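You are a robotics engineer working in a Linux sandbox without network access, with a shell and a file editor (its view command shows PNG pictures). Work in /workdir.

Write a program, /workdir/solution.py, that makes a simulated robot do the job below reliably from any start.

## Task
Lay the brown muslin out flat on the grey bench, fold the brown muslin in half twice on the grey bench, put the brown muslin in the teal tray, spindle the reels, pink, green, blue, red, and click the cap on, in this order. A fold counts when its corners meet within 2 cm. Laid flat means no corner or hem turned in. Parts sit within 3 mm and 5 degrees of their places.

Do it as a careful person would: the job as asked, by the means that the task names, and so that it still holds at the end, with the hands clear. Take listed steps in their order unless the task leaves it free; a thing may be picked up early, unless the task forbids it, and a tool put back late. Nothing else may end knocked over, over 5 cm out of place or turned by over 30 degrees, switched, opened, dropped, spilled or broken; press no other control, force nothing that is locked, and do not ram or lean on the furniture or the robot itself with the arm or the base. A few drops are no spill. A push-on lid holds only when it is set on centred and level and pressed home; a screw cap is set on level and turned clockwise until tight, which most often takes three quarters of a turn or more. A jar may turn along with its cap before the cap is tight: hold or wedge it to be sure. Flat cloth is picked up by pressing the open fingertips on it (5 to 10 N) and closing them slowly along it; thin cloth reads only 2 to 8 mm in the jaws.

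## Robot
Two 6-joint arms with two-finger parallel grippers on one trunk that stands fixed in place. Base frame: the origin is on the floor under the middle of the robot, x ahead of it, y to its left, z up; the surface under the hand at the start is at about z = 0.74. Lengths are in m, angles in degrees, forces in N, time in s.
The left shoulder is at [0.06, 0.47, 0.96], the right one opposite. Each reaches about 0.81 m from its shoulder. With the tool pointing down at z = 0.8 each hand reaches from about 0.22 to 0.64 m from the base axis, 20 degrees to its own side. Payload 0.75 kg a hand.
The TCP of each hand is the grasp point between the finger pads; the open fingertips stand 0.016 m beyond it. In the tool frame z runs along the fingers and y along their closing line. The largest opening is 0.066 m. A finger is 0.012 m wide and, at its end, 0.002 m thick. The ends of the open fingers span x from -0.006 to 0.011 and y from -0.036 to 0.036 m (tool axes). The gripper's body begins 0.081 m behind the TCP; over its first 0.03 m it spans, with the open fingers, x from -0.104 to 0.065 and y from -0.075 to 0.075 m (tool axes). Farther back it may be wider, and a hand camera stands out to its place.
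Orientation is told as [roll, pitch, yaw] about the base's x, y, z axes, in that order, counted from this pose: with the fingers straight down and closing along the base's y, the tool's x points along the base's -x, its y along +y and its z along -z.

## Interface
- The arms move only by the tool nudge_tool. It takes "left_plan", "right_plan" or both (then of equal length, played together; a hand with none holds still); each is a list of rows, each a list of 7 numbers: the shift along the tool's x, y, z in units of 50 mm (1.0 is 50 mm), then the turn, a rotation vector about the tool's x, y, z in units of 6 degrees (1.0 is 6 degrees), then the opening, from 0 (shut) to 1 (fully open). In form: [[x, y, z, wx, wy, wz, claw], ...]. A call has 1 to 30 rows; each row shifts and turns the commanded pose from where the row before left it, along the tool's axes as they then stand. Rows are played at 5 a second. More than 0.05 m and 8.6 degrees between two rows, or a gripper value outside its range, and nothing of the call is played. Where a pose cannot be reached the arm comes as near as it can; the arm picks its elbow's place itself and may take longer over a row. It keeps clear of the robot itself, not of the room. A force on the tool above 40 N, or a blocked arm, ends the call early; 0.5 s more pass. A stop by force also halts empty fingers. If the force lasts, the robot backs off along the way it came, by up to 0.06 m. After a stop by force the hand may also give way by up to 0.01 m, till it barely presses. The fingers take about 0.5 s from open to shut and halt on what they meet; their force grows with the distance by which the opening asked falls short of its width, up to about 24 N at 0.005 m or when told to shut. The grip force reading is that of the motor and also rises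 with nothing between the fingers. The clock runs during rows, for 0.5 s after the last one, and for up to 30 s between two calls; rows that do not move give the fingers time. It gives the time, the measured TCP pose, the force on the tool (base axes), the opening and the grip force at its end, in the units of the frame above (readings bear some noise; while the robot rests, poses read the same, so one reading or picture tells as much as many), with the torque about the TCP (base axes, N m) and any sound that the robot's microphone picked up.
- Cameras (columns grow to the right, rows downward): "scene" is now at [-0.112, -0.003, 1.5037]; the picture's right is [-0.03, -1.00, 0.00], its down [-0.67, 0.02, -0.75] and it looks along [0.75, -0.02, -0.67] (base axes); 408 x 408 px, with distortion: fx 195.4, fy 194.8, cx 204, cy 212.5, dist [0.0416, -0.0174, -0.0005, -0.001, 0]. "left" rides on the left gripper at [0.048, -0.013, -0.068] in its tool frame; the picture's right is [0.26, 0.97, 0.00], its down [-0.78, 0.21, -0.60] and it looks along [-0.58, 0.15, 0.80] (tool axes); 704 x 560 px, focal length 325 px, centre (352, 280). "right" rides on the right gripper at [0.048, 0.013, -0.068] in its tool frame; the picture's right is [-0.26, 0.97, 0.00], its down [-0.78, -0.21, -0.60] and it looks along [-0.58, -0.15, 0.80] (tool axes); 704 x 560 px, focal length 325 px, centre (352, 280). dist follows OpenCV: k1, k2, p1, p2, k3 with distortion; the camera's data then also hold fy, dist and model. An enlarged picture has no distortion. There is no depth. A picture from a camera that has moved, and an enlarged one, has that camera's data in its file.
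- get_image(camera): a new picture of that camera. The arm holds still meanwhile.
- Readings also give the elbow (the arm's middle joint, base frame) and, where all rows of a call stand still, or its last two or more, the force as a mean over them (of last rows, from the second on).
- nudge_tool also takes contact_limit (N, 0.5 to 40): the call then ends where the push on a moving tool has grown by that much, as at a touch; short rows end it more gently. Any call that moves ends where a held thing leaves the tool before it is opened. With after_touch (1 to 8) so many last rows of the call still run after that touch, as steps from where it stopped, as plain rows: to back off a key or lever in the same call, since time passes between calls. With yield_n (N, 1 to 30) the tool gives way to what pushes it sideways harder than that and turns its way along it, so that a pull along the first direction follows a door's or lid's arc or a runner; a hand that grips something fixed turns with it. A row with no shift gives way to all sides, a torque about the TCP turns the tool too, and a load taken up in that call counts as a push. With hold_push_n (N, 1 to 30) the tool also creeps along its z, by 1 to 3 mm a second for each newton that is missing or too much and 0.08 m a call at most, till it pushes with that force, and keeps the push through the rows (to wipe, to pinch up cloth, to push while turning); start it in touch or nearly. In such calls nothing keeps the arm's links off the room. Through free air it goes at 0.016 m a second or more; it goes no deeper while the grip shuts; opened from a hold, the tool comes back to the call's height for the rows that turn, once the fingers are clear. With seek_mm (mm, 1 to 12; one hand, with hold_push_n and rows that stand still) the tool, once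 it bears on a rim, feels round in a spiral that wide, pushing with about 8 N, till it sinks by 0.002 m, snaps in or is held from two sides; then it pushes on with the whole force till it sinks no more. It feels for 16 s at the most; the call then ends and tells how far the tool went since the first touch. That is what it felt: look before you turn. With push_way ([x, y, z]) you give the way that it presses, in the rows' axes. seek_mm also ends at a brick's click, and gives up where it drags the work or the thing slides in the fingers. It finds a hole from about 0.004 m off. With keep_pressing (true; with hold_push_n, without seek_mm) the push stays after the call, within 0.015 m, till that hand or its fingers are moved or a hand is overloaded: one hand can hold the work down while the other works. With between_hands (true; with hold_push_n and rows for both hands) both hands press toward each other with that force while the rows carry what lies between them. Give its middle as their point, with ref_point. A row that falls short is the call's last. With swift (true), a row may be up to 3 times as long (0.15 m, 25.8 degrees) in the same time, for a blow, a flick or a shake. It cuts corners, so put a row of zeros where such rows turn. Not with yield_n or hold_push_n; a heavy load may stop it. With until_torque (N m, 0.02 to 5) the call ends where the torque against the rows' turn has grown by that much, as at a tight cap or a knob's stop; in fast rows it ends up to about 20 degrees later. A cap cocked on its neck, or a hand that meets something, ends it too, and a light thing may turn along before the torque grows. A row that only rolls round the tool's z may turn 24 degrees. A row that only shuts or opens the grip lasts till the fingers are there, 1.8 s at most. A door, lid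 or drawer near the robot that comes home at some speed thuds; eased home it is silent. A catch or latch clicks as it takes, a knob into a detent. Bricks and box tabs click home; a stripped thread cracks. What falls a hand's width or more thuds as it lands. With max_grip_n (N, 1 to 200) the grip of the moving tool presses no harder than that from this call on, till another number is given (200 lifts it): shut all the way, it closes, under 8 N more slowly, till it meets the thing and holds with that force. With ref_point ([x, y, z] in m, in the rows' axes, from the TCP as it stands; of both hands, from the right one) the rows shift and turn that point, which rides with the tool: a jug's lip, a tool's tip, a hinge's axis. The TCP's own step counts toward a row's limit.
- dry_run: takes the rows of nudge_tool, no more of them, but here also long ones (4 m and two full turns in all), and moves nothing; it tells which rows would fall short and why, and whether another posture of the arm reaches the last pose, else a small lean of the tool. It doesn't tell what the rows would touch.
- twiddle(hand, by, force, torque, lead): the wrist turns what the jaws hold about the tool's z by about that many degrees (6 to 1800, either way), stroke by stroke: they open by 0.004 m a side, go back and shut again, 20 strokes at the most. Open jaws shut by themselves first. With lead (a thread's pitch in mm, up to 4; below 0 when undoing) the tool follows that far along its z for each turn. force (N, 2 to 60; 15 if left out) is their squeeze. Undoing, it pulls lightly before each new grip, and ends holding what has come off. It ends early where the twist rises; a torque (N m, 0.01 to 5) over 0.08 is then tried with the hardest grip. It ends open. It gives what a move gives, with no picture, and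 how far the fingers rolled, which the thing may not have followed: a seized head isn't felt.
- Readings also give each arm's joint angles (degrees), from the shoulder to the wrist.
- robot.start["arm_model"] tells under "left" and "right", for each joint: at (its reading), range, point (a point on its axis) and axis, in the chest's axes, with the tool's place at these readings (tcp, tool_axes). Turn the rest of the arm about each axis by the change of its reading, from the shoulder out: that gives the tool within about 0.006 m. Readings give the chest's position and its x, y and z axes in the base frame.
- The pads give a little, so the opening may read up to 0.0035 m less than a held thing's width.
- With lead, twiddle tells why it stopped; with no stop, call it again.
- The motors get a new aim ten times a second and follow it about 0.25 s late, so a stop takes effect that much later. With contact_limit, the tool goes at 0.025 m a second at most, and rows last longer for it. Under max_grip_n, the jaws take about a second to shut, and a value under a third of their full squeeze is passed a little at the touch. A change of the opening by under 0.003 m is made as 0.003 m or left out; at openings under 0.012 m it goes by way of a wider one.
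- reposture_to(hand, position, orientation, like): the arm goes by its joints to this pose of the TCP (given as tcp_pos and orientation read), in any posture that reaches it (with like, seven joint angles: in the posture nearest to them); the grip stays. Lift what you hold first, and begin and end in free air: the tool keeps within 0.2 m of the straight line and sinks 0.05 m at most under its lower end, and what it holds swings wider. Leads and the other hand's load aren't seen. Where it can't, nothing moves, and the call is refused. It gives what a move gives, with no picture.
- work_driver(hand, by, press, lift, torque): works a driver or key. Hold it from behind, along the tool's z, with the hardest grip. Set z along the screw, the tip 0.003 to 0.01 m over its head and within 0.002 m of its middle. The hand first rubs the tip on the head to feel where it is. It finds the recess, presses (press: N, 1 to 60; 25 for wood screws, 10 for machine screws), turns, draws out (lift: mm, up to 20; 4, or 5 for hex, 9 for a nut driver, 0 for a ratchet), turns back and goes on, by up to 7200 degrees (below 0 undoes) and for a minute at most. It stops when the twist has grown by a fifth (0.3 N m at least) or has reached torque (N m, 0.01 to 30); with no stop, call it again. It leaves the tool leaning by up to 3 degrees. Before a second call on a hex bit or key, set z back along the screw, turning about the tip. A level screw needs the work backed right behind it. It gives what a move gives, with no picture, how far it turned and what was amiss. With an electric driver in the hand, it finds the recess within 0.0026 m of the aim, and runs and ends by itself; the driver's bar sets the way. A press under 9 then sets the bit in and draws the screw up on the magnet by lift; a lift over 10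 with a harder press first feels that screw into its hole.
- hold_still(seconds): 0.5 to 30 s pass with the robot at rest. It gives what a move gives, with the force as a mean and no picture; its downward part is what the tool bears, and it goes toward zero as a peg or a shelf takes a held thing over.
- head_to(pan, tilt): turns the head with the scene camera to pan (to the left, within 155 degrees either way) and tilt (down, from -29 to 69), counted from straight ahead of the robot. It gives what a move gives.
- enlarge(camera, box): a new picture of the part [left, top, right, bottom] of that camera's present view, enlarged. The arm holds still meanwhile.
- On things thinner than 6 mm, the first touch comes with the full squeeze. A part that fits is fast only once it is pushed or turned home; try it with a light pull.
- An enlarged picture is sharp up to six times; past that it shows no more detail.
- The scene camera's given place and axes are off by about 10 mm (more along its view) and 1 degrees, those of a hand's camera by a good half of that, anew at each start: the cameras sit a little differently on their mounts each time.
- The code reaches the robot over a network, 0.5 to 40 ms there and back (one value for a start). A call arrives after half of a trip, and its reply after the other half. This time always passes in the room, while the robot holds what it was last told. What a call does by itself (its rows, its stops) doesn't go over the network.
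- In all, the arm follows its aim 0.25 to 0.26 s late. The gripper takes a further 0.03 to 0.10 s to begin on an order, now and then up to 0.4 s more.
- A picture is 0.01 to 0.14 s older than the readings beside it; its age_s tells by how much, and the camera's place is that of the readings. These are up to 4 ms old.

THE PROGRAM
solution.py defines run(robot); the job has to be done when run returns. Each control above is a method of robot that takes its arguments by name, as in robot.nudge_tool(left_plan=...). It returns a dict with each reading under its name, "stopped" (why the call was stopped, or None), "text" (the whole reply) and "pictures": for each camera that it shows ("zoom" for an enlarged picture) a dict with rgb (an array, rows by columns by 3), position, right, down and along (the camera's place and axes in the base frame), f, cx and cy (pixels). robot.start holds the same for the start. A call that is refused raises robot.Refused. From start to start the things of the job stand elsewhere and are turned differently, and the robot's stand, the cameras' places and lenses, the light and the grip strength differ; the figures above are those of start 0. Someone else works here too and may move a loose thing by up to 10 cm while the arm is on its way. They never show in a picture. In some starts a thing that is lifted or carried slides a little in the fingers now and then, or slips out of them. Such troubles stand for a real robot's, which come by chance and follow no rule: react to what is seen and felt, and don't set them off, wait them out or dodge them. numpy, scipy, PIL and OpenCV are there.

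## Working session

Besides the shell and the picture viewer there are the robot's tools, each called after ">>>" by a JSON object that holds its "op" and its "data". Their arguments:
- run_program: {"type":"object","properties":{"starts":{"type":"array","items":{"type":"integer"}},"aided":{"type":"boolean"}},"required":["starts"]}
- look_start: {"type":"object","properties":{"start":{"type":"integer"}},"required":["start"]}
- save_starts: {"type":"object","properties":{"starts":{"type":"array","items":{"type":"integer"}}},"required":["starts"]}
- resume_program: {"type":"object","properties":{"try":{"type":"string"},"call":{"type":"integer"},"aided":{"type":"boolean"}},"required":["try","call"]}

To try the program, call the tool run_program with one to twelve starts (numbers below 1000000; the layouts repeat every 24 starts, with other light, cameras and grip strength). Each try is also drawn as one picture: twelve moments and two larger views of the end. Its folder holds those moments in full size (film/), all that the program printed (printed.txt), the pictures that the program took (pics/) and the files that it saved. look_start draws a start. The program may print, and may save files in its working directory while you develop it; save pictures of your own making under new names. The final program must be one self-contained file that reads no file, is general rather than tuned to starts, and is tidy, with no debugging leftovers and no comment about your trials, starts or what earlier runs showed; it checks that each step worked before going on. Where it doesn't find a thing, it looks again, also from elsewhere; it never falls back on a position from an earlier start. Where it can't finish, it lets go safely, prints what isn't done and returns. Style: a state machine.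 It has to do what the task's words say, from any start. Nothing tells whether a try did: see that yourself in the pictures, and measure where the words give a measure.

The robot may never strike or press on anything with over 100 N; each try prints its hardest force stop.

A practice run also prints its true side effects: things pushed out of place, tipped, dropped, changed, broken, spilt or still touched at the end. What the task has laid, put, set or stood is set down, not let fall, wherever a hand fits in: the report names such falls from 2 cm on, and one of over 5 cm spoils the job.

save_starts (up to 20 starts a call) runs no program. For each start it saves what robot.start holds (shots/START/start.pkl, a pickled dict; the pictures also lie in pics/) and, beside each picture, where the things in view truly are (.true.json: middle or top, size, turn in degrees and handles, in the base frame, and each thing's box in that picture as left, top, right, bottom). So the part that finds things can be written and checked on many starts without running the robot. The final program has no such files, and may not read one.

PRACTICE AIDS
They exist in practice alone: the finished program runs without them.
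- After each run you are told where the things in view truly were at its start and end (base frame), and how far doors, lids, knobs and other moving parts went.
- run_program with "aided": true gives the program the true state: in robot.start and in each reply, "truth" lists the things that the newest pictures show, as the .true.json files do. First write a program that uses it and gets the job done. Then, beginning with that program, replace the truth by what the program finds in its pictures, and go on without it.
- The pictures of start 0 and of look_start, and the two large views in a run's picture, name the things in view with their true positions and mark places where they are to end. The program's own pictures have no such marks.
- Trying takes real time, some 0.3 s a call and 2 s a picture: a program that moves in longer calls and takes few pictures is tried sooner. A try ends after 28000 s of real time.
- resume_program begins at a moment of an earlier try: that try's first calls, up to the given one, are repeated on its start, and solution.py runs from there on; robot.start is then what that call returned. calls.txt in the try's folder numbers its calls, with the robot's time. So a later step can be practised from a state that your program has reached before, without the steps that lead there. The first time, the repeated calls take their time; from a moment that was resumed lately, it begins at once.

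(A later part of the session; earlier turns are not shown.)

View /workdir/view/a.png

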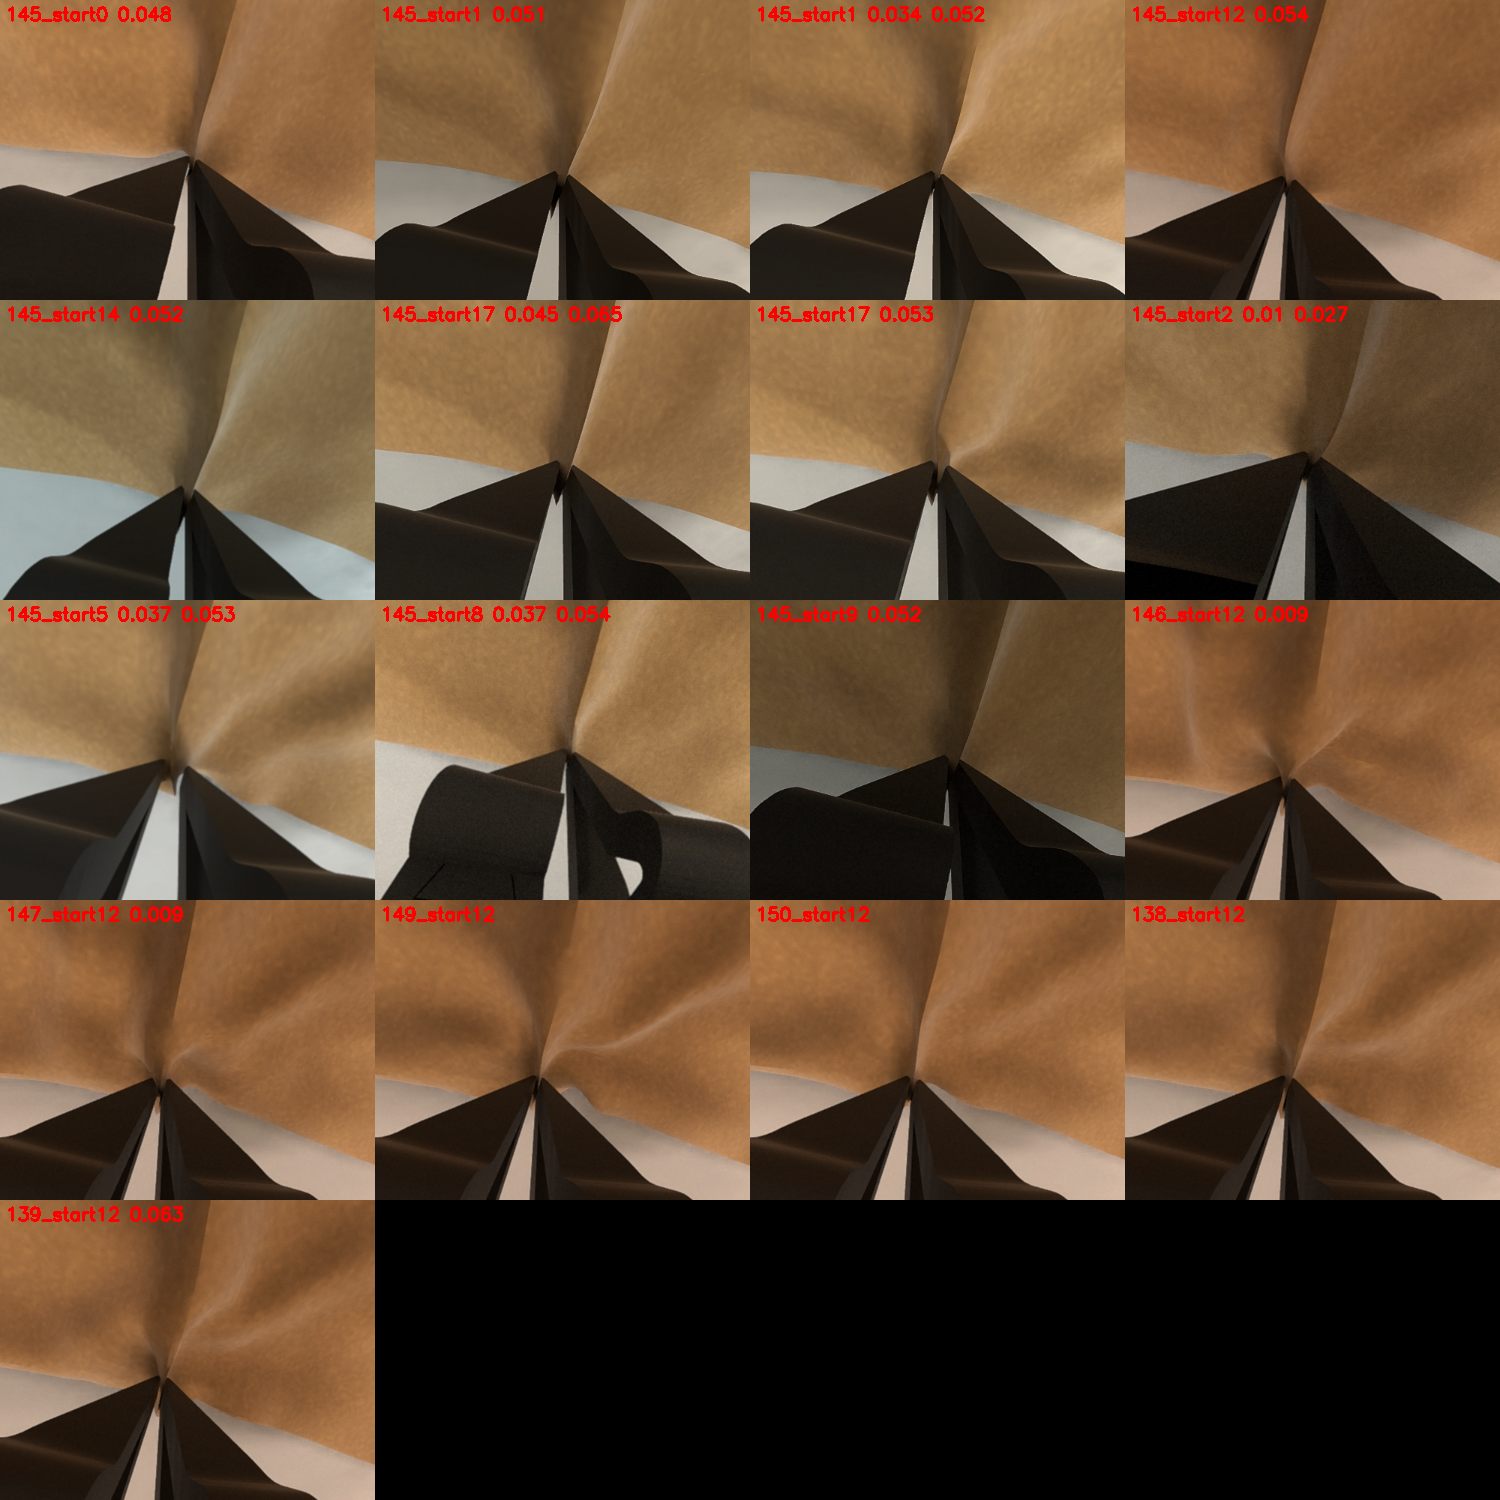

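```bash
cd /workdir; wc -l src/*.py; cat src/g_muslin.py
```

```text
   328 src/a_geometry.py
   143 src/b_rig.py
   348 src/c_vision.py
   250 src/d_calibration.py
    73 src/e_handling.py
   136 src/f_parts.py
   591 src/g_muslin.py
   424 src/h_spindle.py
   195 src/y_job.py
     6 src/z_run.py
  2494 total


# ---------------------------------------------------------------- the muslin

# The open fingers of a grip stand on both sides of a tip ("across"), on the cloth ("on"), or just inside a straight "edge".
Grip = namedtuple("Grip", "kind target spot axes opening")

PINCH_OPENING, PINCH_PRESS = 0.042, 6.0
BITE = 0.017            # a corner sticks out that far beyond a grip across it
EDGE_INSET = 0.012      # a grip at an edge lies that far inside it
FLAP = 0.06             # a pinch leaves a kink, so it keeps that far from the corners
CLOSE_SPAN = 0.152      # between the fingertips, when they hold the second crease
CLOSE_LEAN = 24.0       # the right hand then leans that far, to leave room for the left
PAIR_REACH = 0.232      # the farthest to the left that both hands reach so
STRIP_WITHIN_REACH = 0.267      # the least x at which the right hand so reaches the hems
FOUR_LAYERS = 0.002     # the least that they read in the jaws
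# How far the strip has been drawn, and the opening and height of the fingers that guide its pleat.
PLEAT_GUIDE = ((0.02, 0.036, 0.008), (0.04, 0.026, 0.008), (0.055, 0.016, 0.007), (0.055, 0.016, 0.004))
# Distance still to go and height of a hand that lays a hanging cloth out behind it, in cloth lengths.
LAY_ROUTE = ((1.15, 1.06), (1.15, 0.92), (0.8, 0.85), (0.57, 0.64), (0.36, 0.43), (0.18, 0.22), (0.06, 0.1), (0.0, 0.055))
# Share of the way and height of a hand that trails a hanging cloth out.
TRAIL_ROUTE = ((0.0, 0.46), (0.15, 0.42), (0.4, 0.33), (0.65, 0.24), (0.85, 0.17), (1.0, 0.11))
# Distance from the bench's front edge, height and tilt of hands that lay the cloth out toward that edge, its flap beyond it.
FLAT_ROUTE = ((0.32, 0.31, 0), (0.32, 0.27, 0), (0.21, 0.25, 0), (0.14, 0.19, -5), (0.07, 0.125, -15), (0.01, 0.08, -25),
              (-0.025, 0.055, -30), (-0.025, 0.018, -30))
# Distance from the bench's front edge and height of hands that hang the cloth before that edge and draw it up over it.
OPEN_DRAPE = ((0.07, 0.33), (0.02, 0.35), (-0.05, 0.35)), ((-0.05, 0.2), (0.05, 0.18), (0.14, 0.135), (0.24, 0.07), (0.3, 0.03), (0.325, 0.014))
FOLDED_DRAPE = ((0.07, 0.21), (-0.04, 0.21), (-0.04, 0.1)), ((0.03, 0.085), (0.1, 0.05), (0.155, 0.025), (0.175, 0.01))
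# The same for the twice folded cloth, at the bench's edge and at the tray's wall, with the tilt of the right hand.
SQUARE_DRAPE = ((-0.035, 0.2, 0), (-0.035, 0.1, 0)), ((0.03, 0.088, 0), (0.1, 0.05, -12), (0.15, 0.025, -25), (0.172, 0.011, -25))
TRAY_DRAPE = ((-0.035, 0.23, 0), (-0.035, 0.13, 0)), ((0.03, 0.118, 0), (0.1, 0.08, 0), (0.165, 0.043, 0), (0.2, 0.016, 0))


def bench_pose(spot, axes, rise=0.0):
    """The pose with the fingertips that far above the spot."""
    return tip_pose(at_height(spot, BENCH_Z + 0.002 + rise + FINGERTIP_HALF_WIDTH * abs(axes[2, 0])), axes)


def tilted(axes, degrees):
    """The axes turned so that the fingers point that much farther ahead of the robot."""
    return turn([0.0, -np.radians(degrees), 0.0]) @ axes


def hover_pose(grip):
    """The pose from which the hand's camera sees the spot of the grip."""
    return bench_pose(grip.spot - 0.04 * grip.axes[:2, 2], grip.axes, 0.05)


class Muslin:
    """Spreading, folding and carrying the muslin on the free part of the bench."""

    def __init__(self, rig, front, right, posts):
        self.rig, self.front, self.right, self.posts = rig, front, right, posts
        self.place = np.array([front + 0.032, max(right + 0.02, -0.04)])    # of the near right corner, laid flat
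        self.square_middle = min(right + 0.088, 0.03)                       # y of the hands that lay the second fold down
        self.near = np.array([front + 0.2, right + 0.15])
        self.chance = np.random.default_rng(0)
        self.moves = []         # what has been tried since the cloth was last opened up or lay flat

    # -- looking

    def see(self):
        """The cloth on the free part of the bench, or else anywhere on it."""
        chart, sheet = Chart((self.front - 0.002, -0.45), (0.95, 0.85), 0.0015), None
        for size in ((0.46, 0.6), (0.46, 1.3)):
            view = self.rig.scene_view(at_height(rectangle((self.front + 0.21, self.right + 0.2), size, 0.0), BENCH_Z))
            with contextlib.suppress(Trouble):
                sheet = Sheet(view, chart, self.near, 0.004)
            if sheet and view.sees(at_height(sheet.edge, BENCH_Z), 5).all():
                break
        if sheet is None:
            raise Trouble("the muslin is not in sight")
        self.near = sheet.middle
        snap(self.rig, sheet)  #D
        return sheet

    def see_close(self, hand, spot, radius=0.075):
        low = np.maximum(spot - radius, [self.front, -np.inf])
        view = self.rig.look(hand)
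        save(f'h{self.rig.ncall:03d}', view)  #D
        return Sheet(view, Chart(low, spot + radius, radius / 110), spot, 0.0006)

    @staticmethod
    def is_flat(sheet):
        tips = sheet.corners(0.15)
        sides = [norm(a.corner - b.corner) for a, b in zip(tips, tips[1:] + tips[:1])]
        return (all(abs(tip.angle - 90) < 9 and tip.crooked < 0.007 and tip.blunt < 0.008 for tip in tips)
                and min(sides) > CLOTH_SIDE - 0.017 and sheet.share > 0.94)

    def is_flat_but_near(self, sheet):
        """Whether the cloth lies flat as far as it lies on the bench, but too near to its edge."""
        _, right, left, _ = sheet.corners(0.12)
        hem, reach = left.corner - right.corner, (left.corner[0] + right.corner[0]) / 2 - self.front
        return (all(abs(tip.angle - 90) < 9 and tip.crooked < 0.007 and tip.blunt < 0.008 for tip in (left, right))
                and norm(hem) > CLOTH_SIDE - 0.017 and abs(heading(hem) - 90) < 12 and sheet.share > 0.96 * min(reach / CLOTH_SIDE, 1.0)
                and 0.22 < min(left.corner[0], right.corner[0]) - self.front < CLOTH_SIDE + 0.012)

    def see_in_tray(self, tray):
        corners = rectangle(tray[:2], np.full(2, TRAY_SIZE - 0.008), tray[2])
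        view = self.rig.scene_view(at_height(corners, BENCH_Z), 0.02)
        sheet = Sheet(view, Chart(corners.min(0), corners.max(0), 0.001), tray, 0.004, TRAY_FLOOR)
        snap(self.rig, sheet)  #D
        return sheet

    @staticmethod
    def is_folded(sheet, times, slack=0.0):
        """Whether the outline is that of the cloth folded so many times, edge on edge, with its crease across the bench."""
        tips = sheet.corners()
        over = np.array([norm(a.corner - b.corner) for a, b in zip(tips, tips[1:] + tips[:1])]) - np.tile(
            [CLOTH_SIDE / 2, CLOTH_SIDE / times], 2)
        log('   folded', times, f3(over * 1000, 0), f3(sheet.share * 2 ** times, 2))  #D
        return (all(abs(tip.angle - 90) < 22 and tip.blunt < 0.014 for tip in tips) and -0.016 - slack < over.min()
                and over.max() < 0.013 + slack and sheet.share * 2 ** times < 1.12)

    def lies_ready(self, sheet):
        """Whether the cloth lies flat, and where both hands can fold it."""
        return self.is_flat(sheet) and sheet.edge[:, 0].min() > self.front + 0.003 and all(self.side_grips(sheet).values())

    # -- taking hold

    def fits(self, hand, spot, axes, opening):
        fingers, pose = spot + np.outer((1, -1), opening / 2 * axes[:2, 1]), bench_pose(spot, axes)
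        return (fingers[:, 0].min() > self.front + 0.002 and fingers[:, 1].min() > self.right - 0.065
                and platform_gap(pose) > 0.004 and all(clearance(hand, pose, width, self.posts) > 0.006 for width in (opening, opening / 2, 0)))

    def plan_grip(self, hand, sheet, target, yaw=None):
        """The cost of the best way for that hand to pinch the cloth at the target, and that grip; or None."""
        arm, options = self.rig.arms[hand], []
        wanted = arm.heading_to(target) if yaw is None else yaw
        for turned in range(-60, 61, 15):
            spot = sheet.pinch_spot(target, wanted + turned, PINCH_OPENING)
            axes = None if spot is None else arm.level_grip(at_height(spot, BENCH_Z), wanted + turned)
            if axes is not None and self.fits(hand, spot, axes, PINCH_OPENING):
                options.append((abs(turned) / (100 if yaw is None else 30) + 100 * norm(spot - target) + (lean_of(axes) / 25) ** 2,
                                Grip("on", target, spot, axes, PINCH_OPENING)))
        return min(options, key=lambda option: option[0], default=None)

    @staticmethod
    def straddles(sheet, tip, yaw):
        """Spots and openings for a grip across the tip, the best first."""
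        ways = ((sheet.straddle_spot(tip, yaw, opening, share * BITE), opening)
                for share in (1.0, 0.85, 0.7) for opening in (0.064, 0.054))
        return ((spot, opening) for spot, opening in ways if spot is not None)

    def plan_tip(self, hand, sheet, tip):
        """Like plan_grip, for a grip across the tip or else as near to it as can be."""
        arm, options = self.rig.arms[hand], [self.plan_grip(hand, sheet, tip.point)]
        for turned in range(-110, 111, 10):
            yaw = arm.heading_to(tip.point) + turned
            askew = abs(wrap(yaw - heading(tip.inward), 180))
            for rank, (spot, opening) in enumerate(self.straddles(sheet, tip, yaw) if askew < 35 else ()):
                axes = arm.level_grip(at_height(spot, BENCH_Z), yaw)
                if axes is not None and self.fits(hand, spot, axes, opening):
                    options.append((askew / 40 + abs(turned) / 150 + rank / 5 + (lean_of(axes) / 25) ** 2,
                                    Grip("across", tip.point, spot, axes, opening)))
                    break
        return min(filter(None, options), key=lambda option: option[0], default=None)

    def edge_grip(self, hand, point, inward, yaw, inset=EDGE_INSET):
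        """The grip just inside that point of an edge, or None."""
        spot = point + inset * inward
        axes = self.rig.arms[hand].level_grip(at_height(spot, BENCH_Z), yaw)
        if axes is None or not self.fits(hand, spot, axes, PINCH_OPENING):
            return None
        return Grip("edge", point, spot, axes, PINCH_OPENING)

    def side_grips(self, sheet, along=None):
        """The grips on the left and the right hem, that far from the near corners or else in the middle."""
        near_right, far_right, far_left, near_left = sheet.corners()
        if along is None:
            points = {"left": (near_left.corner + far_left.corner) / 2, "right": (near_right.corner + far_right.corner) / 2}
        else:
            points = {"left": sheet.beside(near_left.index, -along), "right": sheet.beside(near_right.index, along)}
        return {h: self.edge_grip(h, points[h], inward, heading(inward))
                for h in HANDS for inward in [unit(points[OTHER[h]] - points[h])]}

    def hover(self, grips):
        travel(self.rig, {h: hover_pose(g) for h, g in grips.items()}, 0.86, opening={h: FULL_OPENING for h in grips}, step=0.045)

    def aim(self, hand, grip):
        """The grip as the hand's own camera sees it from just above."""
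        sheet = self.see_close(hand, grip.spot)
        if grip.kind == "edge":
            shift = sheet.edge_shift(grip.target, unit(grip.spot - grip.target), 0.0, 0.024)
            return grip._replace(target=grip.target + shift, spot=grip.spot + shift)
        tips = [tip for tip in sheet.tips(0.024) if grip.kind == "across" and norm(tip.point - grip.target) < 0.03]
        for tip in sorted(tips, key=lambda tip: norm(tip.point - grip.target)):
            for spot, opening in self.straddles(sheet, tip, yaw_of(grip.axes)):
                if self.fits(hand, spot, grip.axes, opening):
                    return grip._replace(target=tip.point, spot=spot, opening=opening)
        spot = sheet.pinch_spot(grip.spot, yaw_of(grip.axes), PINCH_OPENING)
        if spot is None or norm(spot - grip.spot) > 0.035 or not self.fits(hand, spot, grip.axes, PINCH_OPENING):
            raise Trouble("the muslin is not where it was seen")
        return grip._replace(kind="on", spot=spot, opening=PINCH_OPENING)

    def holds(self, hand):
        return self.rig.jaws[hand] == 0 and self.rig.opening(hand) > 0.0005

    def pinch(self, hand, grip, press):
        """From just above, press the open fingertips down and shut them slowly; tells whether they caught the cloth."""
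        rig = self.rig
        down = bench_pose(grip.spot, grip.axes, grip.opening / 2 * abs(grip.axes[2, 1]))
        rig.move({hand: (down[0] + 0.015 * UP, grip.axes)}, within=0.002, opening={hand: grip.opening})
        if norm(rig.pose(hand)[0] - down[0]) > 0.025:
            raise Trouble("a hand did not get down to the muslin")
        rig.follow({hand: [down, rig.arms[hand].pressing_pose(*down, -0.7 * press * UP)]}, step=0.008, pressing=True)
        rig.set_jaws({hand: grip.opening}, rows=2, **pushing_down(rig, hand, press))
        log('  pressed', grip.kind, f3(grip.spot), 'yaw', round(yaw_of(grip.axes)), st(rig, hand))  #D
        for _ in range(4):
            if not rig.set_jaws({hand: 0.0}, rows=max(1 + int(rig.jaws[hand] / 0.007), 6), **pushing_down(rig, hand, press)):
                break
            rig.jaws[hand], rig.aim[hand] = rig.opening(hand), read_pose(rig.reading, hand)
        rig.follow({hand: [bench_pose(grip.spot, grip.axes, rise) for rise in (0.0, 0.015)]}, step=0.012)
        log('  shut', st(rig, hand)); save(f'g{rig.ncall:03d}', rig.look(hand))  #D
        if not self.holds(hand):
            rig.move({hand: hover_pose(grip)}, opening={hand: FULL_OPENING})
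        return self.holds(hand)

    def take(self, hand, grip):
        """Aim from above and take the cloth; gives the grip as it was made."""
        for _ in range(3):
            grip = self.aim(hand, grip)
            if self.pinch(hand, grip, PINCH_PRESS - (grip.kind == "across")):
                return grip
        raise Trouble("the fingers did not catch the muslin")

    # -- carrying

    def carry(self, routes, step=0.03, within=None):
        """Take the cloth through waypoints (tip, axes), the hands leaning as far as their arms need."""
        rig = self.rig
        poses = {h: [reachable_pose(rig, h, tip, axes) for tip, axes in route] for h, route in routes.items()}
        stopped = rig.follow(poses, step=step) or rig.correct({h: route[-1] for h, route in poses.items()}, within)
        if stopped or not all(self.holds(hand) for hand in routes):
            raise Trouble("the muslin slipped out of the fingers")

    def glide(self, goals, step=0.035):
        """Carry the cloth straight to each hand's (tip, axes)."""
        rig, routes = self.rig, {}
        shares = np.linspace(0, 1, 2 + int(max(norm(tip - rig.tip(h)) for h, (tip, _) in goals.items()) / 0.07))[1:]
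        for hand, (tip, axes) in goals.items():
< truncated lines 254-373 >
... ["left"]) or ("left", None))
        raise Trouble("the muslin does not trail out")

    def open_up(self, sheet, grip):
        """Lay the cloth out as a triangle; the left hand then changes over to the hem that juts out of it."""
        rig = self.rig
        self.take_crosswise(sheet, grip)
        apart = np.clip(norm(rig.tip("left") - rig.tip("right")) - 0.02, 0.22, 0.38)
        axes = {h: pointing(-SIDE[h] * 35) for h in HANDS}
        self.glide({h: (np.array([self.front + 0.08, self.right + 0.22 + SIDE[h] * apart / 2, BENCH_Z + 0.3]), axes[h])
                    for h in HANDS})
        apart = self.stretch(0.43)
        routes = {h: [(np.array([self.front + 0.31 - 0.25 * back, self.right + 0.04 + apart * (h == "left"), BENCH_Z + 0.25 * up]),
                       axes[h]) for back, up in LAY_ROUTE] for h in HANDS}
        self.glide({h: route[0] for h, route in routes.items()})
        self.carry({h: route[1:] for h, route in routes.items()}, step=0.022)
        self.release(["left"])
        checkpoint(JOB[0], 'triangle')  #D
        sheet = self.see()
        tip = sheet.tip_toward(162).index
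        inward = perp(unit(sheet.beside(tip, -0.02) - sheet.beside(tip, -0.1)))
        self.take_one("left", self.edge_grip("left", sheet.beside(tip, -FLAP), inward, heading(inward)))
        self.lay_by_hem(sheet)

    def plan_hem(self, sheet):
        """Both hands' grips beside the part of the outline that looks most like a hem, or None."""
        choices = []
        for a, b in itertools.permutations(sheet.tips(), 2):
            length, inward = norm(b.point - a.point), perp(unit(b.point - a.point))
            bow = np.abs((sheet.arc(a.index, b.index) - a.point) @ inward).max()
            rest = sheet.arc(b.index, a.index)
            rest = rest[(rest - a.point) @ inward > FLAP - 0.005]
            if not (0.24 < length < 0.365 and bow < 0.04 and len(rest)):
                continue
            right, left = sorted((rest[0], rest[-1]), key=lambda point: point[1])
            plans = {hand: self.plan_grip(hand, sheet, point, heading(left - right) - 90)
                     for hand, point in (("left", left), ("right", right))}
            log('  hem', f3(a.point), f3(b.point), [p and f3(p[0], 1) for p in plans.values()])  #D
            if all(plans.values()) and hands_apart({h: hover_pose(grip) for h, (_, grip) in plans.items()}) > 0.03:
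                doubt = abs(length - 0.338) / 0.03 + bow / 0.012 + corner_doubt(a) + corner_doubt(b) - 2 * inward[0]
                choices.append((doubt + sum(cost for cost, _ in plans.values()) / 4 + self.chance.random(),
                                {h: grip for h, (_, grip) in plans.items()}))
        return min(choices, key=lambda choice: choice[0])[1] if choices else None

    def take_both(self, grips):
        if not all(grips.values()):
            raise Trouble("the muslin is out of reach")
        self.hover(grips)
        return {hand: self.take(hand, grip) for hand, grip in grips.items()}

    def lay_by_hem(self, sheet):
        """Hang the cloth from both hands and draw it over the bench's edge, so that its lower hem lies open."""
        rig = self.rig
        span = (rig.tip("left") - rig.tip("right"))[:2]
        apart, centre, middle = norm(span) - 0.015, rig.tip("right")[:2] + span / 2, self.place[1] + CLOTH_SIDE / 2 + 0.005
        axes = {h: pointing(np.clip(wrap(yaw_of(rig.pose(h)[1]) + 90 - heading(span)), -80, 80)) for h in HANDS}
        lifted = {h: (at_height(centre + SIDE[h] * apart / 2 * unit(span) + 0.4 * (sheet.middle - centre), BENCH_Z + 0.15),
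                      pointing(yaw_of(rig.pose(h)[1]))) for h in HANDS}
        if all(rig.arms[h].leaned_to_reach(*lifted[h]) is not None for h in HANDS):
            self.glide(lifted)
        self.glide({h: (np.array([self.front + 0.12, middle + SIDE[h] * apart / 2, BENCH_Z + 0.33]), axes[h]) for h in HANDS})
        log('  lay rough', f3(apart))  #D
        self.drape(middle, self.stretch(CLOTH_SIDE - 0.03), axes, OPEN_DRAPE)
        self.release(HANDS)

    def lay_flat(self, grips):
        """Lay the cloth out toward the robot, with the flap beyond the grips hanging over the edge, and draw that up."""
        rig, grips = self.rig, self.take_both(grips)
        apart, middle = norm(grips["left"].spot - grips["right"].spot) - 0.002, self.place[1] + CLOTH_SIDE / 2 - 0.015
        self.glide({h: (at_height(grip.spot + (0.06, 0.0), BENCH_Z + 0.16), grip.axes) for h, grip in grips.items()})
        routes = {h: [(np.array([self.front + x, middle + SIDE[h] * apart / 2, BENCH_Z + up]), tilted(pointing(-SIDE[h] * 90), tilt))
                      for x, up, tilt in FLAT_ROUTE] for h in HANDS}
        log('  lay fine', f3(apart))  #D
        self.glide({h: route[0] for h, route in routes.items()})
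        self.carry({h: route[1:] for h, route in routes.items()}, step=0.022)
        checkpoint(JOB[0], 'overhang')  #D
        self.slide(self.see(), middle)

    def slide(self, sheet, middle):
        """Press the fingertips on the cloth behind its far corners, and slide it on until it lies well on the bench.

        The strokes draw apart a little, which keeps the cloth taut between them."""
        rig, strokes = self.rig, {}
        for hand, behind in (("left", 0.04), ("right", 0.07)):
            side = sheet.edge[SIDE[hand] * (sheet.edge[:, 1] - middle) > 0.08]
            far = max(side[:, 0].max(initial=0.0), self.front + 0.21)
            spots = [np.array([x - behind, middle + SIDE[hand] * (CLOTH_SIDE / 2 - inset)])
                     for x, inset in zip(np.linspace(far, self.place[0] + CLOTH_SIDE, 5), (0.04, 0.029, 0.026, 0.024, 0.022))]
            axes = reachable_pose(rig, hand, at_height(spots[-1], BENCH_Z + 0.002), pointing(rig.arms[hand].heading_to(spots[2])))[1]
            strokes[hand] = [rig.arms[hand].pressing_pose(*bench_pose(spot, axes), -(2.5 + lean_of(axes) / 10) * UP) for spot in spots]
        for hand, ((place, axes), *_) in strokes.items():
            if rig.jaws[hand] == 0:
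                self.let_go([hand], 0.03)
            travel(rig, {hand: (place + 0.025 * UP, axes)}, 0.83, opening={hand: 0.008})
            rig.follow({hand: [(place, axes)]}, step=0.01, pressing=True)
            log('  press', st(rig, hand))  #D
        rig.follow({h: stroke[1:] for h, stroke in strokes.items()}, step=0.012, pressing=True)
        log('  drawn', *[st(rig, h) for h in HANDS])  #D
        rig.follow({h: [(stroke[-1][0] + 0.05 * UP, stroke[-1][1])] for h, stroke in strokes.items()}, step=0.015)
        park(rig)

    def drape(self, middle, apart, axes, route):
        """Hang the cloth in front of the bench and draw it up over the edge, which strokes its hem out."""
        for part, step in zip(route, (0.03, 0.023)):
            self.carry({h: [(np.array([self.front + x, middle + SIDE[h] * apart / 2, BENCH_Z + up]), axes[h]) for x, up in part]
                        for h in HANDS}, step)

    # -- folding

    def fold_once(self, sheet):
        """Lift the cloth by the middles of two hems, so that its halves hang together, and lay them down."""
        self.drape_strip(self.take_both(self.side_grips(sheet)))

    def smooth_strip(self, sheet):
        """Lift the cloth by the ends of its first crease and lay it down anew."""
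        _, far_right, far_left, _ = (tip.corner for tip in sheet.corners())
        along = unit(far_left - far_right)
        self.drape_strip(self.take_crease({
            hand: self.close_grip(hand, end, 0.006 * perp(along) - SIDE[hand] * 0.016 * along,
                                  tilted(pointing(heading(-SIDE[hand] * along)), -10), 0.03)
            for hand, end in (("left", far_left), ("right", far_right))}))

    def drape_strip(self, grips):
        checkpoint(JOB[0], 'gripped')  #D
        self.carry({h: [(at_height(grip.spot, BENCH_Z + up), grip.axes) for up in (0.08, 0.2)] for h, grip in grips.items()}, 0.025)
        peek(self.rig, 'lifted')  #D
        apart = min(norm(grips["left"].spot - grips["right"].spot) - 0.002, CLOTH_SIDE - 0.026)
        hang, draw = FOLDED_DRAPE
        draw += ((draw[-1][0] + max(STRIP_WITHIN_REACH - self.front, 0.001), draw[-1][1]),)
        self.drape(self.right + 0.16, apart, {h: pointing(-SIDE[h] * 90) for h in HANDS}, (hang, draw))
        self.release(HANDS, 0.03, rows=4)
        peek(self.rig, 'once')  #D

    def fold_twice(self, sheet):
        """Lift the strip by the middles of its long edges, turn it in the air and lay it down as a square.

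        A pinch at the hems would take the top layer alone. So the left hand pinches the crease and draws it along
        the bench, which raises a pleat through both layers. The right fingers go along just above the cloth and
        close in, so that the pleat can rise only between them."""
        rig = self.rig
        near_right, far_right, far_left, near_left = (tip.corner for tip in sheet.corners())
        crease, hems = (far_left + far_right) / 2, (near_left + near_right) / 2
        along = unit(crease - hems)
        left = self.take_one("left", self.edge_grip("left", crease, -along, heading(along), 0.009))
        self.carry({"left": [(at_height(left.spot, BENCH_Z + 0.008), left.axes)]})
        near_right, _, _, near_left = (tip.corner for tip in self.see().corners())
        log('  pleat', f3(CLOTH_SIDE - norm(near_left - near_right)), f3(((near_left + near_right) / 2 - hems) * 1000, 0))  #D
        hems += perp(along) * (perp(along) @ ((near_left + near_right) / 2 - hems))
        right = self.close_grip("right", hems, 0.015 * along, pointing(heading(along), CLOSE_LEAN), PLEAT_GUIDE[0][1])
        self.hover({"right": right})
        spot = right.spot + self.see_close("right", right.spot).edge_shift(hems, along, 0.02, 0.05)
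        for rise, step in ((0.018, 0.015), (0.008, 0.005)):
            rig.move({"right": bench_pose(spot, right.axes, rise)}, within=0.002, opening={"right": right.opening}, step=step)
        log('  guide', f3(spot), st(rig, "right")); save(f'g{rig.ncall:03d}', rig.look("right"))  #D
        for pull, opening, rise in PLEAT_GUIDE:
            axes = reachable_pose(rig, "right", at_height(spot + 0.85 * pull * along, BENCH_Z + 0.003), right.axes)[1]
            rig.move({"left": bench_pose(left.spot + pull * along, left.axes, 0.006),
                      "right": bench_pose(spot + 0.85 * pull * along, axes, rise)}, step=0.01, opening={"right": opening})
            log('  guide', f3(spot + 0.85 * pull * along), st(rig, "right")); save(f'g{rig.ncall:03d}', rig.look("right"))  #D
        rig.set_jaws({"right": 0.0})
        log('  shut', st(rig, "right")); save(f'g{rig.ncall:03d}', rig.look("right"))  #D
        if rig.opening("right") < FOUR_LAYERS:
            raise Trouble("the fingers did not catch all layers")
        peek(self.rig, 'ridge')  #D
        checkpoint(JOB[0], 'gripped2')  #D
        self.drape_square(((0.0, 0.11), (0.0, 0.2)), np.array([self.front, self.square_middle]), SQUARE_DRAPE)

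    def close_grip(self, hand, target, inset, axes, opening):
        """A grip with both hands close together and turned alike."""
        axes = reachable_pose(self.rig, hand, at_height(target + inset, BENCH_Z + 0.003), axes)[1]
        return Grip("edge", target, target + inset, axes, opening)

    def take_crease(self, grips):
        """Take a crease by its ends. The hands are tilted, so that one finger scoops it off the bench before the other
        touches the top layer."""
        along = unit(grips["left"].target - grips["right"].target)
        inward = perp(along)
        self.hover(grips)
        for hand, grip in grips.items():
            for _ in range(3):
                near, aside = self.see_close(hand, grip.target), -SIDE[hand] * along
                shift = (near.edge_shift(grip.target + 0.025 * aside, inward, 0.0, 0.02)
                         + near.edge_shift(grip.target + 0.03 * inward, aside, 0.0, 0.02))
                grips[hand] = grip = grip._replace(target=grip.target + shift, spot=grip.spot + shift)
                if self.pinch(hand, grip, 4.0):
                    break
            else:
                raise Trouble("the fingers did not catch the crease")
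            peek(self.rig, hand, PAIRS[1])  #D
        return grips

    def lay_in_tray(self, sheet, tray):
        """Lift the square by the ends of its crease and lay it in the tray, which stands beside it."""
        _, far_right, far_left, _ = (tip.corner for tip in sheet.corners())
        along = unit(far_left - far_right)
        inward, yaw = perp(along), heading(along)
        self.take_crease({"left": self.close_grip("left", far_left, 0.006 * inward - 0.022 * along, tilted(pointing(yaw), -10), 0.03),
                          "right": self.close_grip("right", far_right, 0.011 * inward + 0.016 * along,
                                                   tilted(pointing(yaw, CLOSE_LEAN + 2), -25), 0.034)})
        checkpoint(JOB[0], 'gripped3')  #D
        wall = np.array([tray[0] - TRAY_SIZE / 2, min(tray[1] - 0.015, PAIR_REACH)])
        self.drape_square(((0.01, 0.05), (0.05, 0.13), (0.1, 0.23)), wall, TRAY_DRAPE)

    def drape_square(self, lift, edge, route):
        """Lift the cloth by its second crease, hang it before an edge and draw it up over that."""
        left, right = (self.rig.tip(h) for h in HANDS)
        start, yaw, apart = (left + right)[:2] / 2, heading(left - right), min(norm(left - right) - 0.002, CLOSE_SPAN)

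        def carry(stations, step):
            self.carry({h: [(at_height(middle + SIDE[h] * apart / 2 * toward(way), BENCH_Z + up),
                             tilted(pointing(way, CLOSE_LEAN), tilt) if h == "right" else pointing(way))
                            for middle, up, way, tilt in stations] for h in HANDS}, step)

        carry([(start + back * perp(toward(yaw)), up, yaw, 0) for back, up in lift], 0.023)
        peek(self.rig, 'lifted', PAIRS[1]); log('  lifted w', self.rig.opening('left'), self.rig.opening('right'), f3(self.rig.tip('left') - self.rig.tip('right'))); save(f'g{self.rig.ncall:03d}', self.rig.look('right'))  #D
        start, end = start + lift[-1][0] * perp(toward(yaw)), edge + (0.07, 0.0)
        carry([(start + t * (end - start), lift[-1][1], yaw + t * (90 - yaw), 0) for t in (0.25, 0.5, 0.75, 1.0)], 0.022)
        for part, step in zip(route, (0.03, 0.022)):
            carry([(edge + (x, 0.0), up, 90, tilt) for x, up, tilt in part], step)
        self.release(HANDS, 0.03, rows=4)
        peek(self.rig, 'laid', PAIRS[1])  #D

    def take_off(self, sheet, tray):
        """Lift the cloth off the tray."""
        posts = self.posts
        self.posts = posts + [(*point, 0.006, BENCH_Z + TRAY_HEIGHT) for point in
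                              polygon_edges(rectangle(tray[:2], np.full(2, TRAY_SIZE - 0.005), tray[2]), 0.0, 22, 0.0)[0][:, :2]]
        try:
            self.fetch(sheet)
        finally:
            self.posts = posts
```

```bash
cd /workdir; cat src/y_job.py src/z_run.py
```

```text
# ---------------------------------------------------------------- the job

class Job:
    """The state machine. Each state does or checks one step, and names the state that follows."""

    # State: how often it may be entered, the state that follows trouble in it, and the first step that is not done in it.
    STATES = {"survey": (3, "survey", 0), "move_tray_aside": (50, "move_tray_aside", 0), "spread": (30, "spread", 0),
              "fold_once": (8, "spread", 1), "fold_twice": (8, "spread", 1), "fetch_tray": (16, "fetch_tray", 2),
              "stow": (8, "check_tray", 2), "check_tray": (12, "check_tray", 2), "move_tray_back": (6, "move_tray_back", 3),
              "find_spindle": (4, "find_spindle", 4), "thread_reel": (24, "check_reel", 4), "check_reel": (30, "check_reel", 4),
              "put_cap_on": (14, "check_cap", 5), "check_cap": (18, "check_cap", 5)}
    STEPS = ("laying the muslin flat", "folding it twice", "putting it in the tray", "putting the tray back",
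             "spindling the reels", "clicking the cap on")

    def __init__(self, robot):
        self.rig = Rig(robot)
        self.state, self.visits = "survey", dict.fromkeys(self.STATES, 0)
        self.muslin = self.spindle = self.tray = self.tray_home = None
        self.trouble, self.taken_off = None, False

    def step(self):
        state = self.state
        most, fallback, _ = self.STATES[state]
        self.visits[state] += 1
        if self.visits[state] > most:
            self.give_up()
            return
        try:
            self.state = getattr(self, state)()
        except Trouble as trouble:
            log('TROUBLE', state, trouble)  #D
            self.state, self.trouble = fallback, trouble
            self.let_go()

    def let_go(self):
        """Set down what the hands hold and take them away, as far as that can be done."""
        phase = self.STATES[self.state][2]
        actions = [] if self.muslin is None else [self.muslin.put_down] if phase < 4 else [self.spindle.put_away]
        for action in actions + [lambda: withdraw(self.rig)]:
            with contextlib.suppress(Trouble):
                action()

    def give_up(self):
        self.let_go()
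        print(f"Gave up in '{self.state}' ({self.trouble}). Not done:", "; ".join(self.STEPS[self.STATES[self.state][2]:]))
        self.state = "done"

    # -- getting ready

    def survey(self):
        rig = self.rig
        rig.call("head_to", pan=0, tilt=48)
        rig.move(PARKED, opening={h: FULL_OPENING for h in HANDS})
        rig.scene = View(rig.call("get_image", camera="scene")["pictures"]["scene"])
        survey = Survey(rig)
        survey.take_pictures()
        agreement = survey.solve()
        if min(agreement.values()) < 0.55:
            for errors in (rig.scene_error, *(arm.errors for arm in rig.arms.values())):
                errors[:] = 0.0
            raise Trouble("the cameras do not agree")
        log(agreement, survey.board, survey.tray, survey.bench)  #D
        rig.scene = rig.scene.moved(rig.scene.place + rig.scene_error[:3], turn(rig.scene_error[3:]) @ rig.scene.axes)
        rig.board = self.board = survey.board  #D
        front, right = survey.bench[0], survey.board[1] + 0.17
        self.spindle = Spindle(rig, survey.board, front, guess_spindle(survey.shots[1]["view"], survey.board),
                               {name: hole - UP * REEL_HEIGHT / 2 for name, hole in survey.holes.items()})
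        self.muslin = Muslin(rig, front, right, self.spindle.posts())
        return "move_tray_aside"

    def tray_is_at(self, place):
        zone = at_height([[0.2, -0.1], [0.2, 0.75], [0.75, 0.2]], BENCH_Z)
        self.tray = find_tray(self.rig.scene_view(zone))
        log('  tray', f3(self.tray), 'true', f3(gauge(self, TRUTH['teal tray']['centre'])) if TRUTH else '')  #D
        return norm((self.tray - place)[:2]) < 0.012 and abs(self.tray[2] - place[2]) < 6

    def move_tray_aside(self):
        """The tray stands where the muslin is to lie, so it is slid out of the way for a while."""
        aside = np.array([self.muslin.front + 0.135, self.muslin.right + 0.67, 0.0])
        if self.tray_is_at(aside):
            return "spread"
        tray, rest, sheet = self.tray, aside[1] - self.tray[1], self.muslin.see()
        if np.abs((sheet.edge - tray[:2]) @ turn(UP * np.radians(tray[2]))[:2, :2]).max(1).min() < TRAY_SIZE / 2 + 0.006 \
                and not self.taken_off:
            self.muslin.take_off(sheet, tray)
            self.taken_off = True
            return "move_tray_aside"
        self.taken_off = False
        slide_tray(self.rig, tray, [np.array([aside[0], tray[1] + share * rest, turned * tray[2]])
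                                    for share, turned in ((0.12, 0.5), (0.33, 0.0), (1.0, 0.0))])
        self.tray_home = tray if self.tray_home is None else self.tray_home
        return "move_tray_aside"

    # -- the muslin

    def spread(self):
        sheet = self.muslin.see()
        if self.muslin.lies_ready(sheet):
            self.muslin.moves.clear()
            return "fold_once"
        self.trouble = "the muslin does not lie flat"
        self.muslin.open_further(sheet)
        return "move_tray_aside"

    def fold_once(self):
        sheet = self.muslin.see()
        if not self.muslin.lies_ready(sheet):
            raise Trouble("the muslin no longer lies flat")
        self.muslin.fold_once(sheet)
        return "fold_twice"

    def fold_twice(self):
        sheet = self.muslin.see()
        if not self.muslin.is_folded(sheet, 1):
            raise Trouble("the corners of the first fold do not meet")
        self.muslin.fold_twice(sheet)
        return "fetch_tray"

    def fetch_tray(self):
        """Both hands reach the tray only close beside the folded muslin."""
        sheet = self.muslin.see()
        if not self.muslin.is_folded(sheet, 2):
            self.trouble = "the corners of the second fold do not meet"
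            return "move_tray_aside"
        beside = np.array([TRAY_WITHIN_REACH, sheet.edge[:, 1].max() + TRAY_SIZE / 2 + 0.01, 0.0])
        if self.tray_is_at(beside):
            return "stow"
        slide_tray(self.rig, self.tray, [beside])
        return "fetch_tray"

    def stow(self):
        self.muslin.lay_in_tray(self.muslin.see(), self.tray)
        return "check_tray"

    def check_tray(self):
        self.tray_is_at(self.tray)
        try:
            sheet = self.muslin.see_in_tray(self.tray)
        except Trouble:
            return "fetch_tray"
        if self.muslin.is_folded(sheet, 2, slack=0.016):
            return "move_tray_back"
        self.trouble = "the muslin does not lie folded in the tray"
        return "move_tray_aside"

    def move_tray_back(self):
        if self.tray_is_at(self.tray_home):
            log('home', f3(tcorners(self.rig)) if TRUTH else '')  #D
            return "find_spindle"
        slide_tray(self.rig, self.tray, [self.tray_home])
        return "move_tray_back"

    # -- the reels and the cap

    def next_reel(self):
        return list(REEL_RADIUS)[len(self.spindle.threaded)]

    def find_spindle(self):
        self.spindle.see_tip()
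        return "thread_reel"

    def thread_reel(self):
        if not self.spindle.pick_up(self.next_reel()):
            self.spindle.set_down()
            return "thread_reel"
        self.spindle.thread()
        return "check_reel"

    def check_reel(self):
        name = self.next_reel()
        if self.spindle.top_reel(self.spindle.see_tip(), len(self.spindle.threaded) + 1) is not None:
            self.spindle.threaded.append(name)
            self.spindle.places.pop(name, None)
        return "put_cap_on" if len(self.spindle.threaded) == len(REEL_RADIUS) else "thread_reel"

    def put_cap_on(self):
        if not self.spindle.pick_up("cap"):
            self.spindle.set_down()
            return "put_cap_on"
        self.spindle.click_on()
        return "check_cap"

    def check_cap(self):
        gap = self.spindle.cap_gap()
        if gap is None:
            self.spindle.see_tip()
            return "put_cap_on"
        if gap > 0.003:
            self.trouble = "the cap is not home"
            self.spindle.press_cap(gap)
            return "check_cap"
        park(self.rig)
        return "done"


def run(robot):
    job = Job(robot)
    while job.state != "done":
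        job.step()
```

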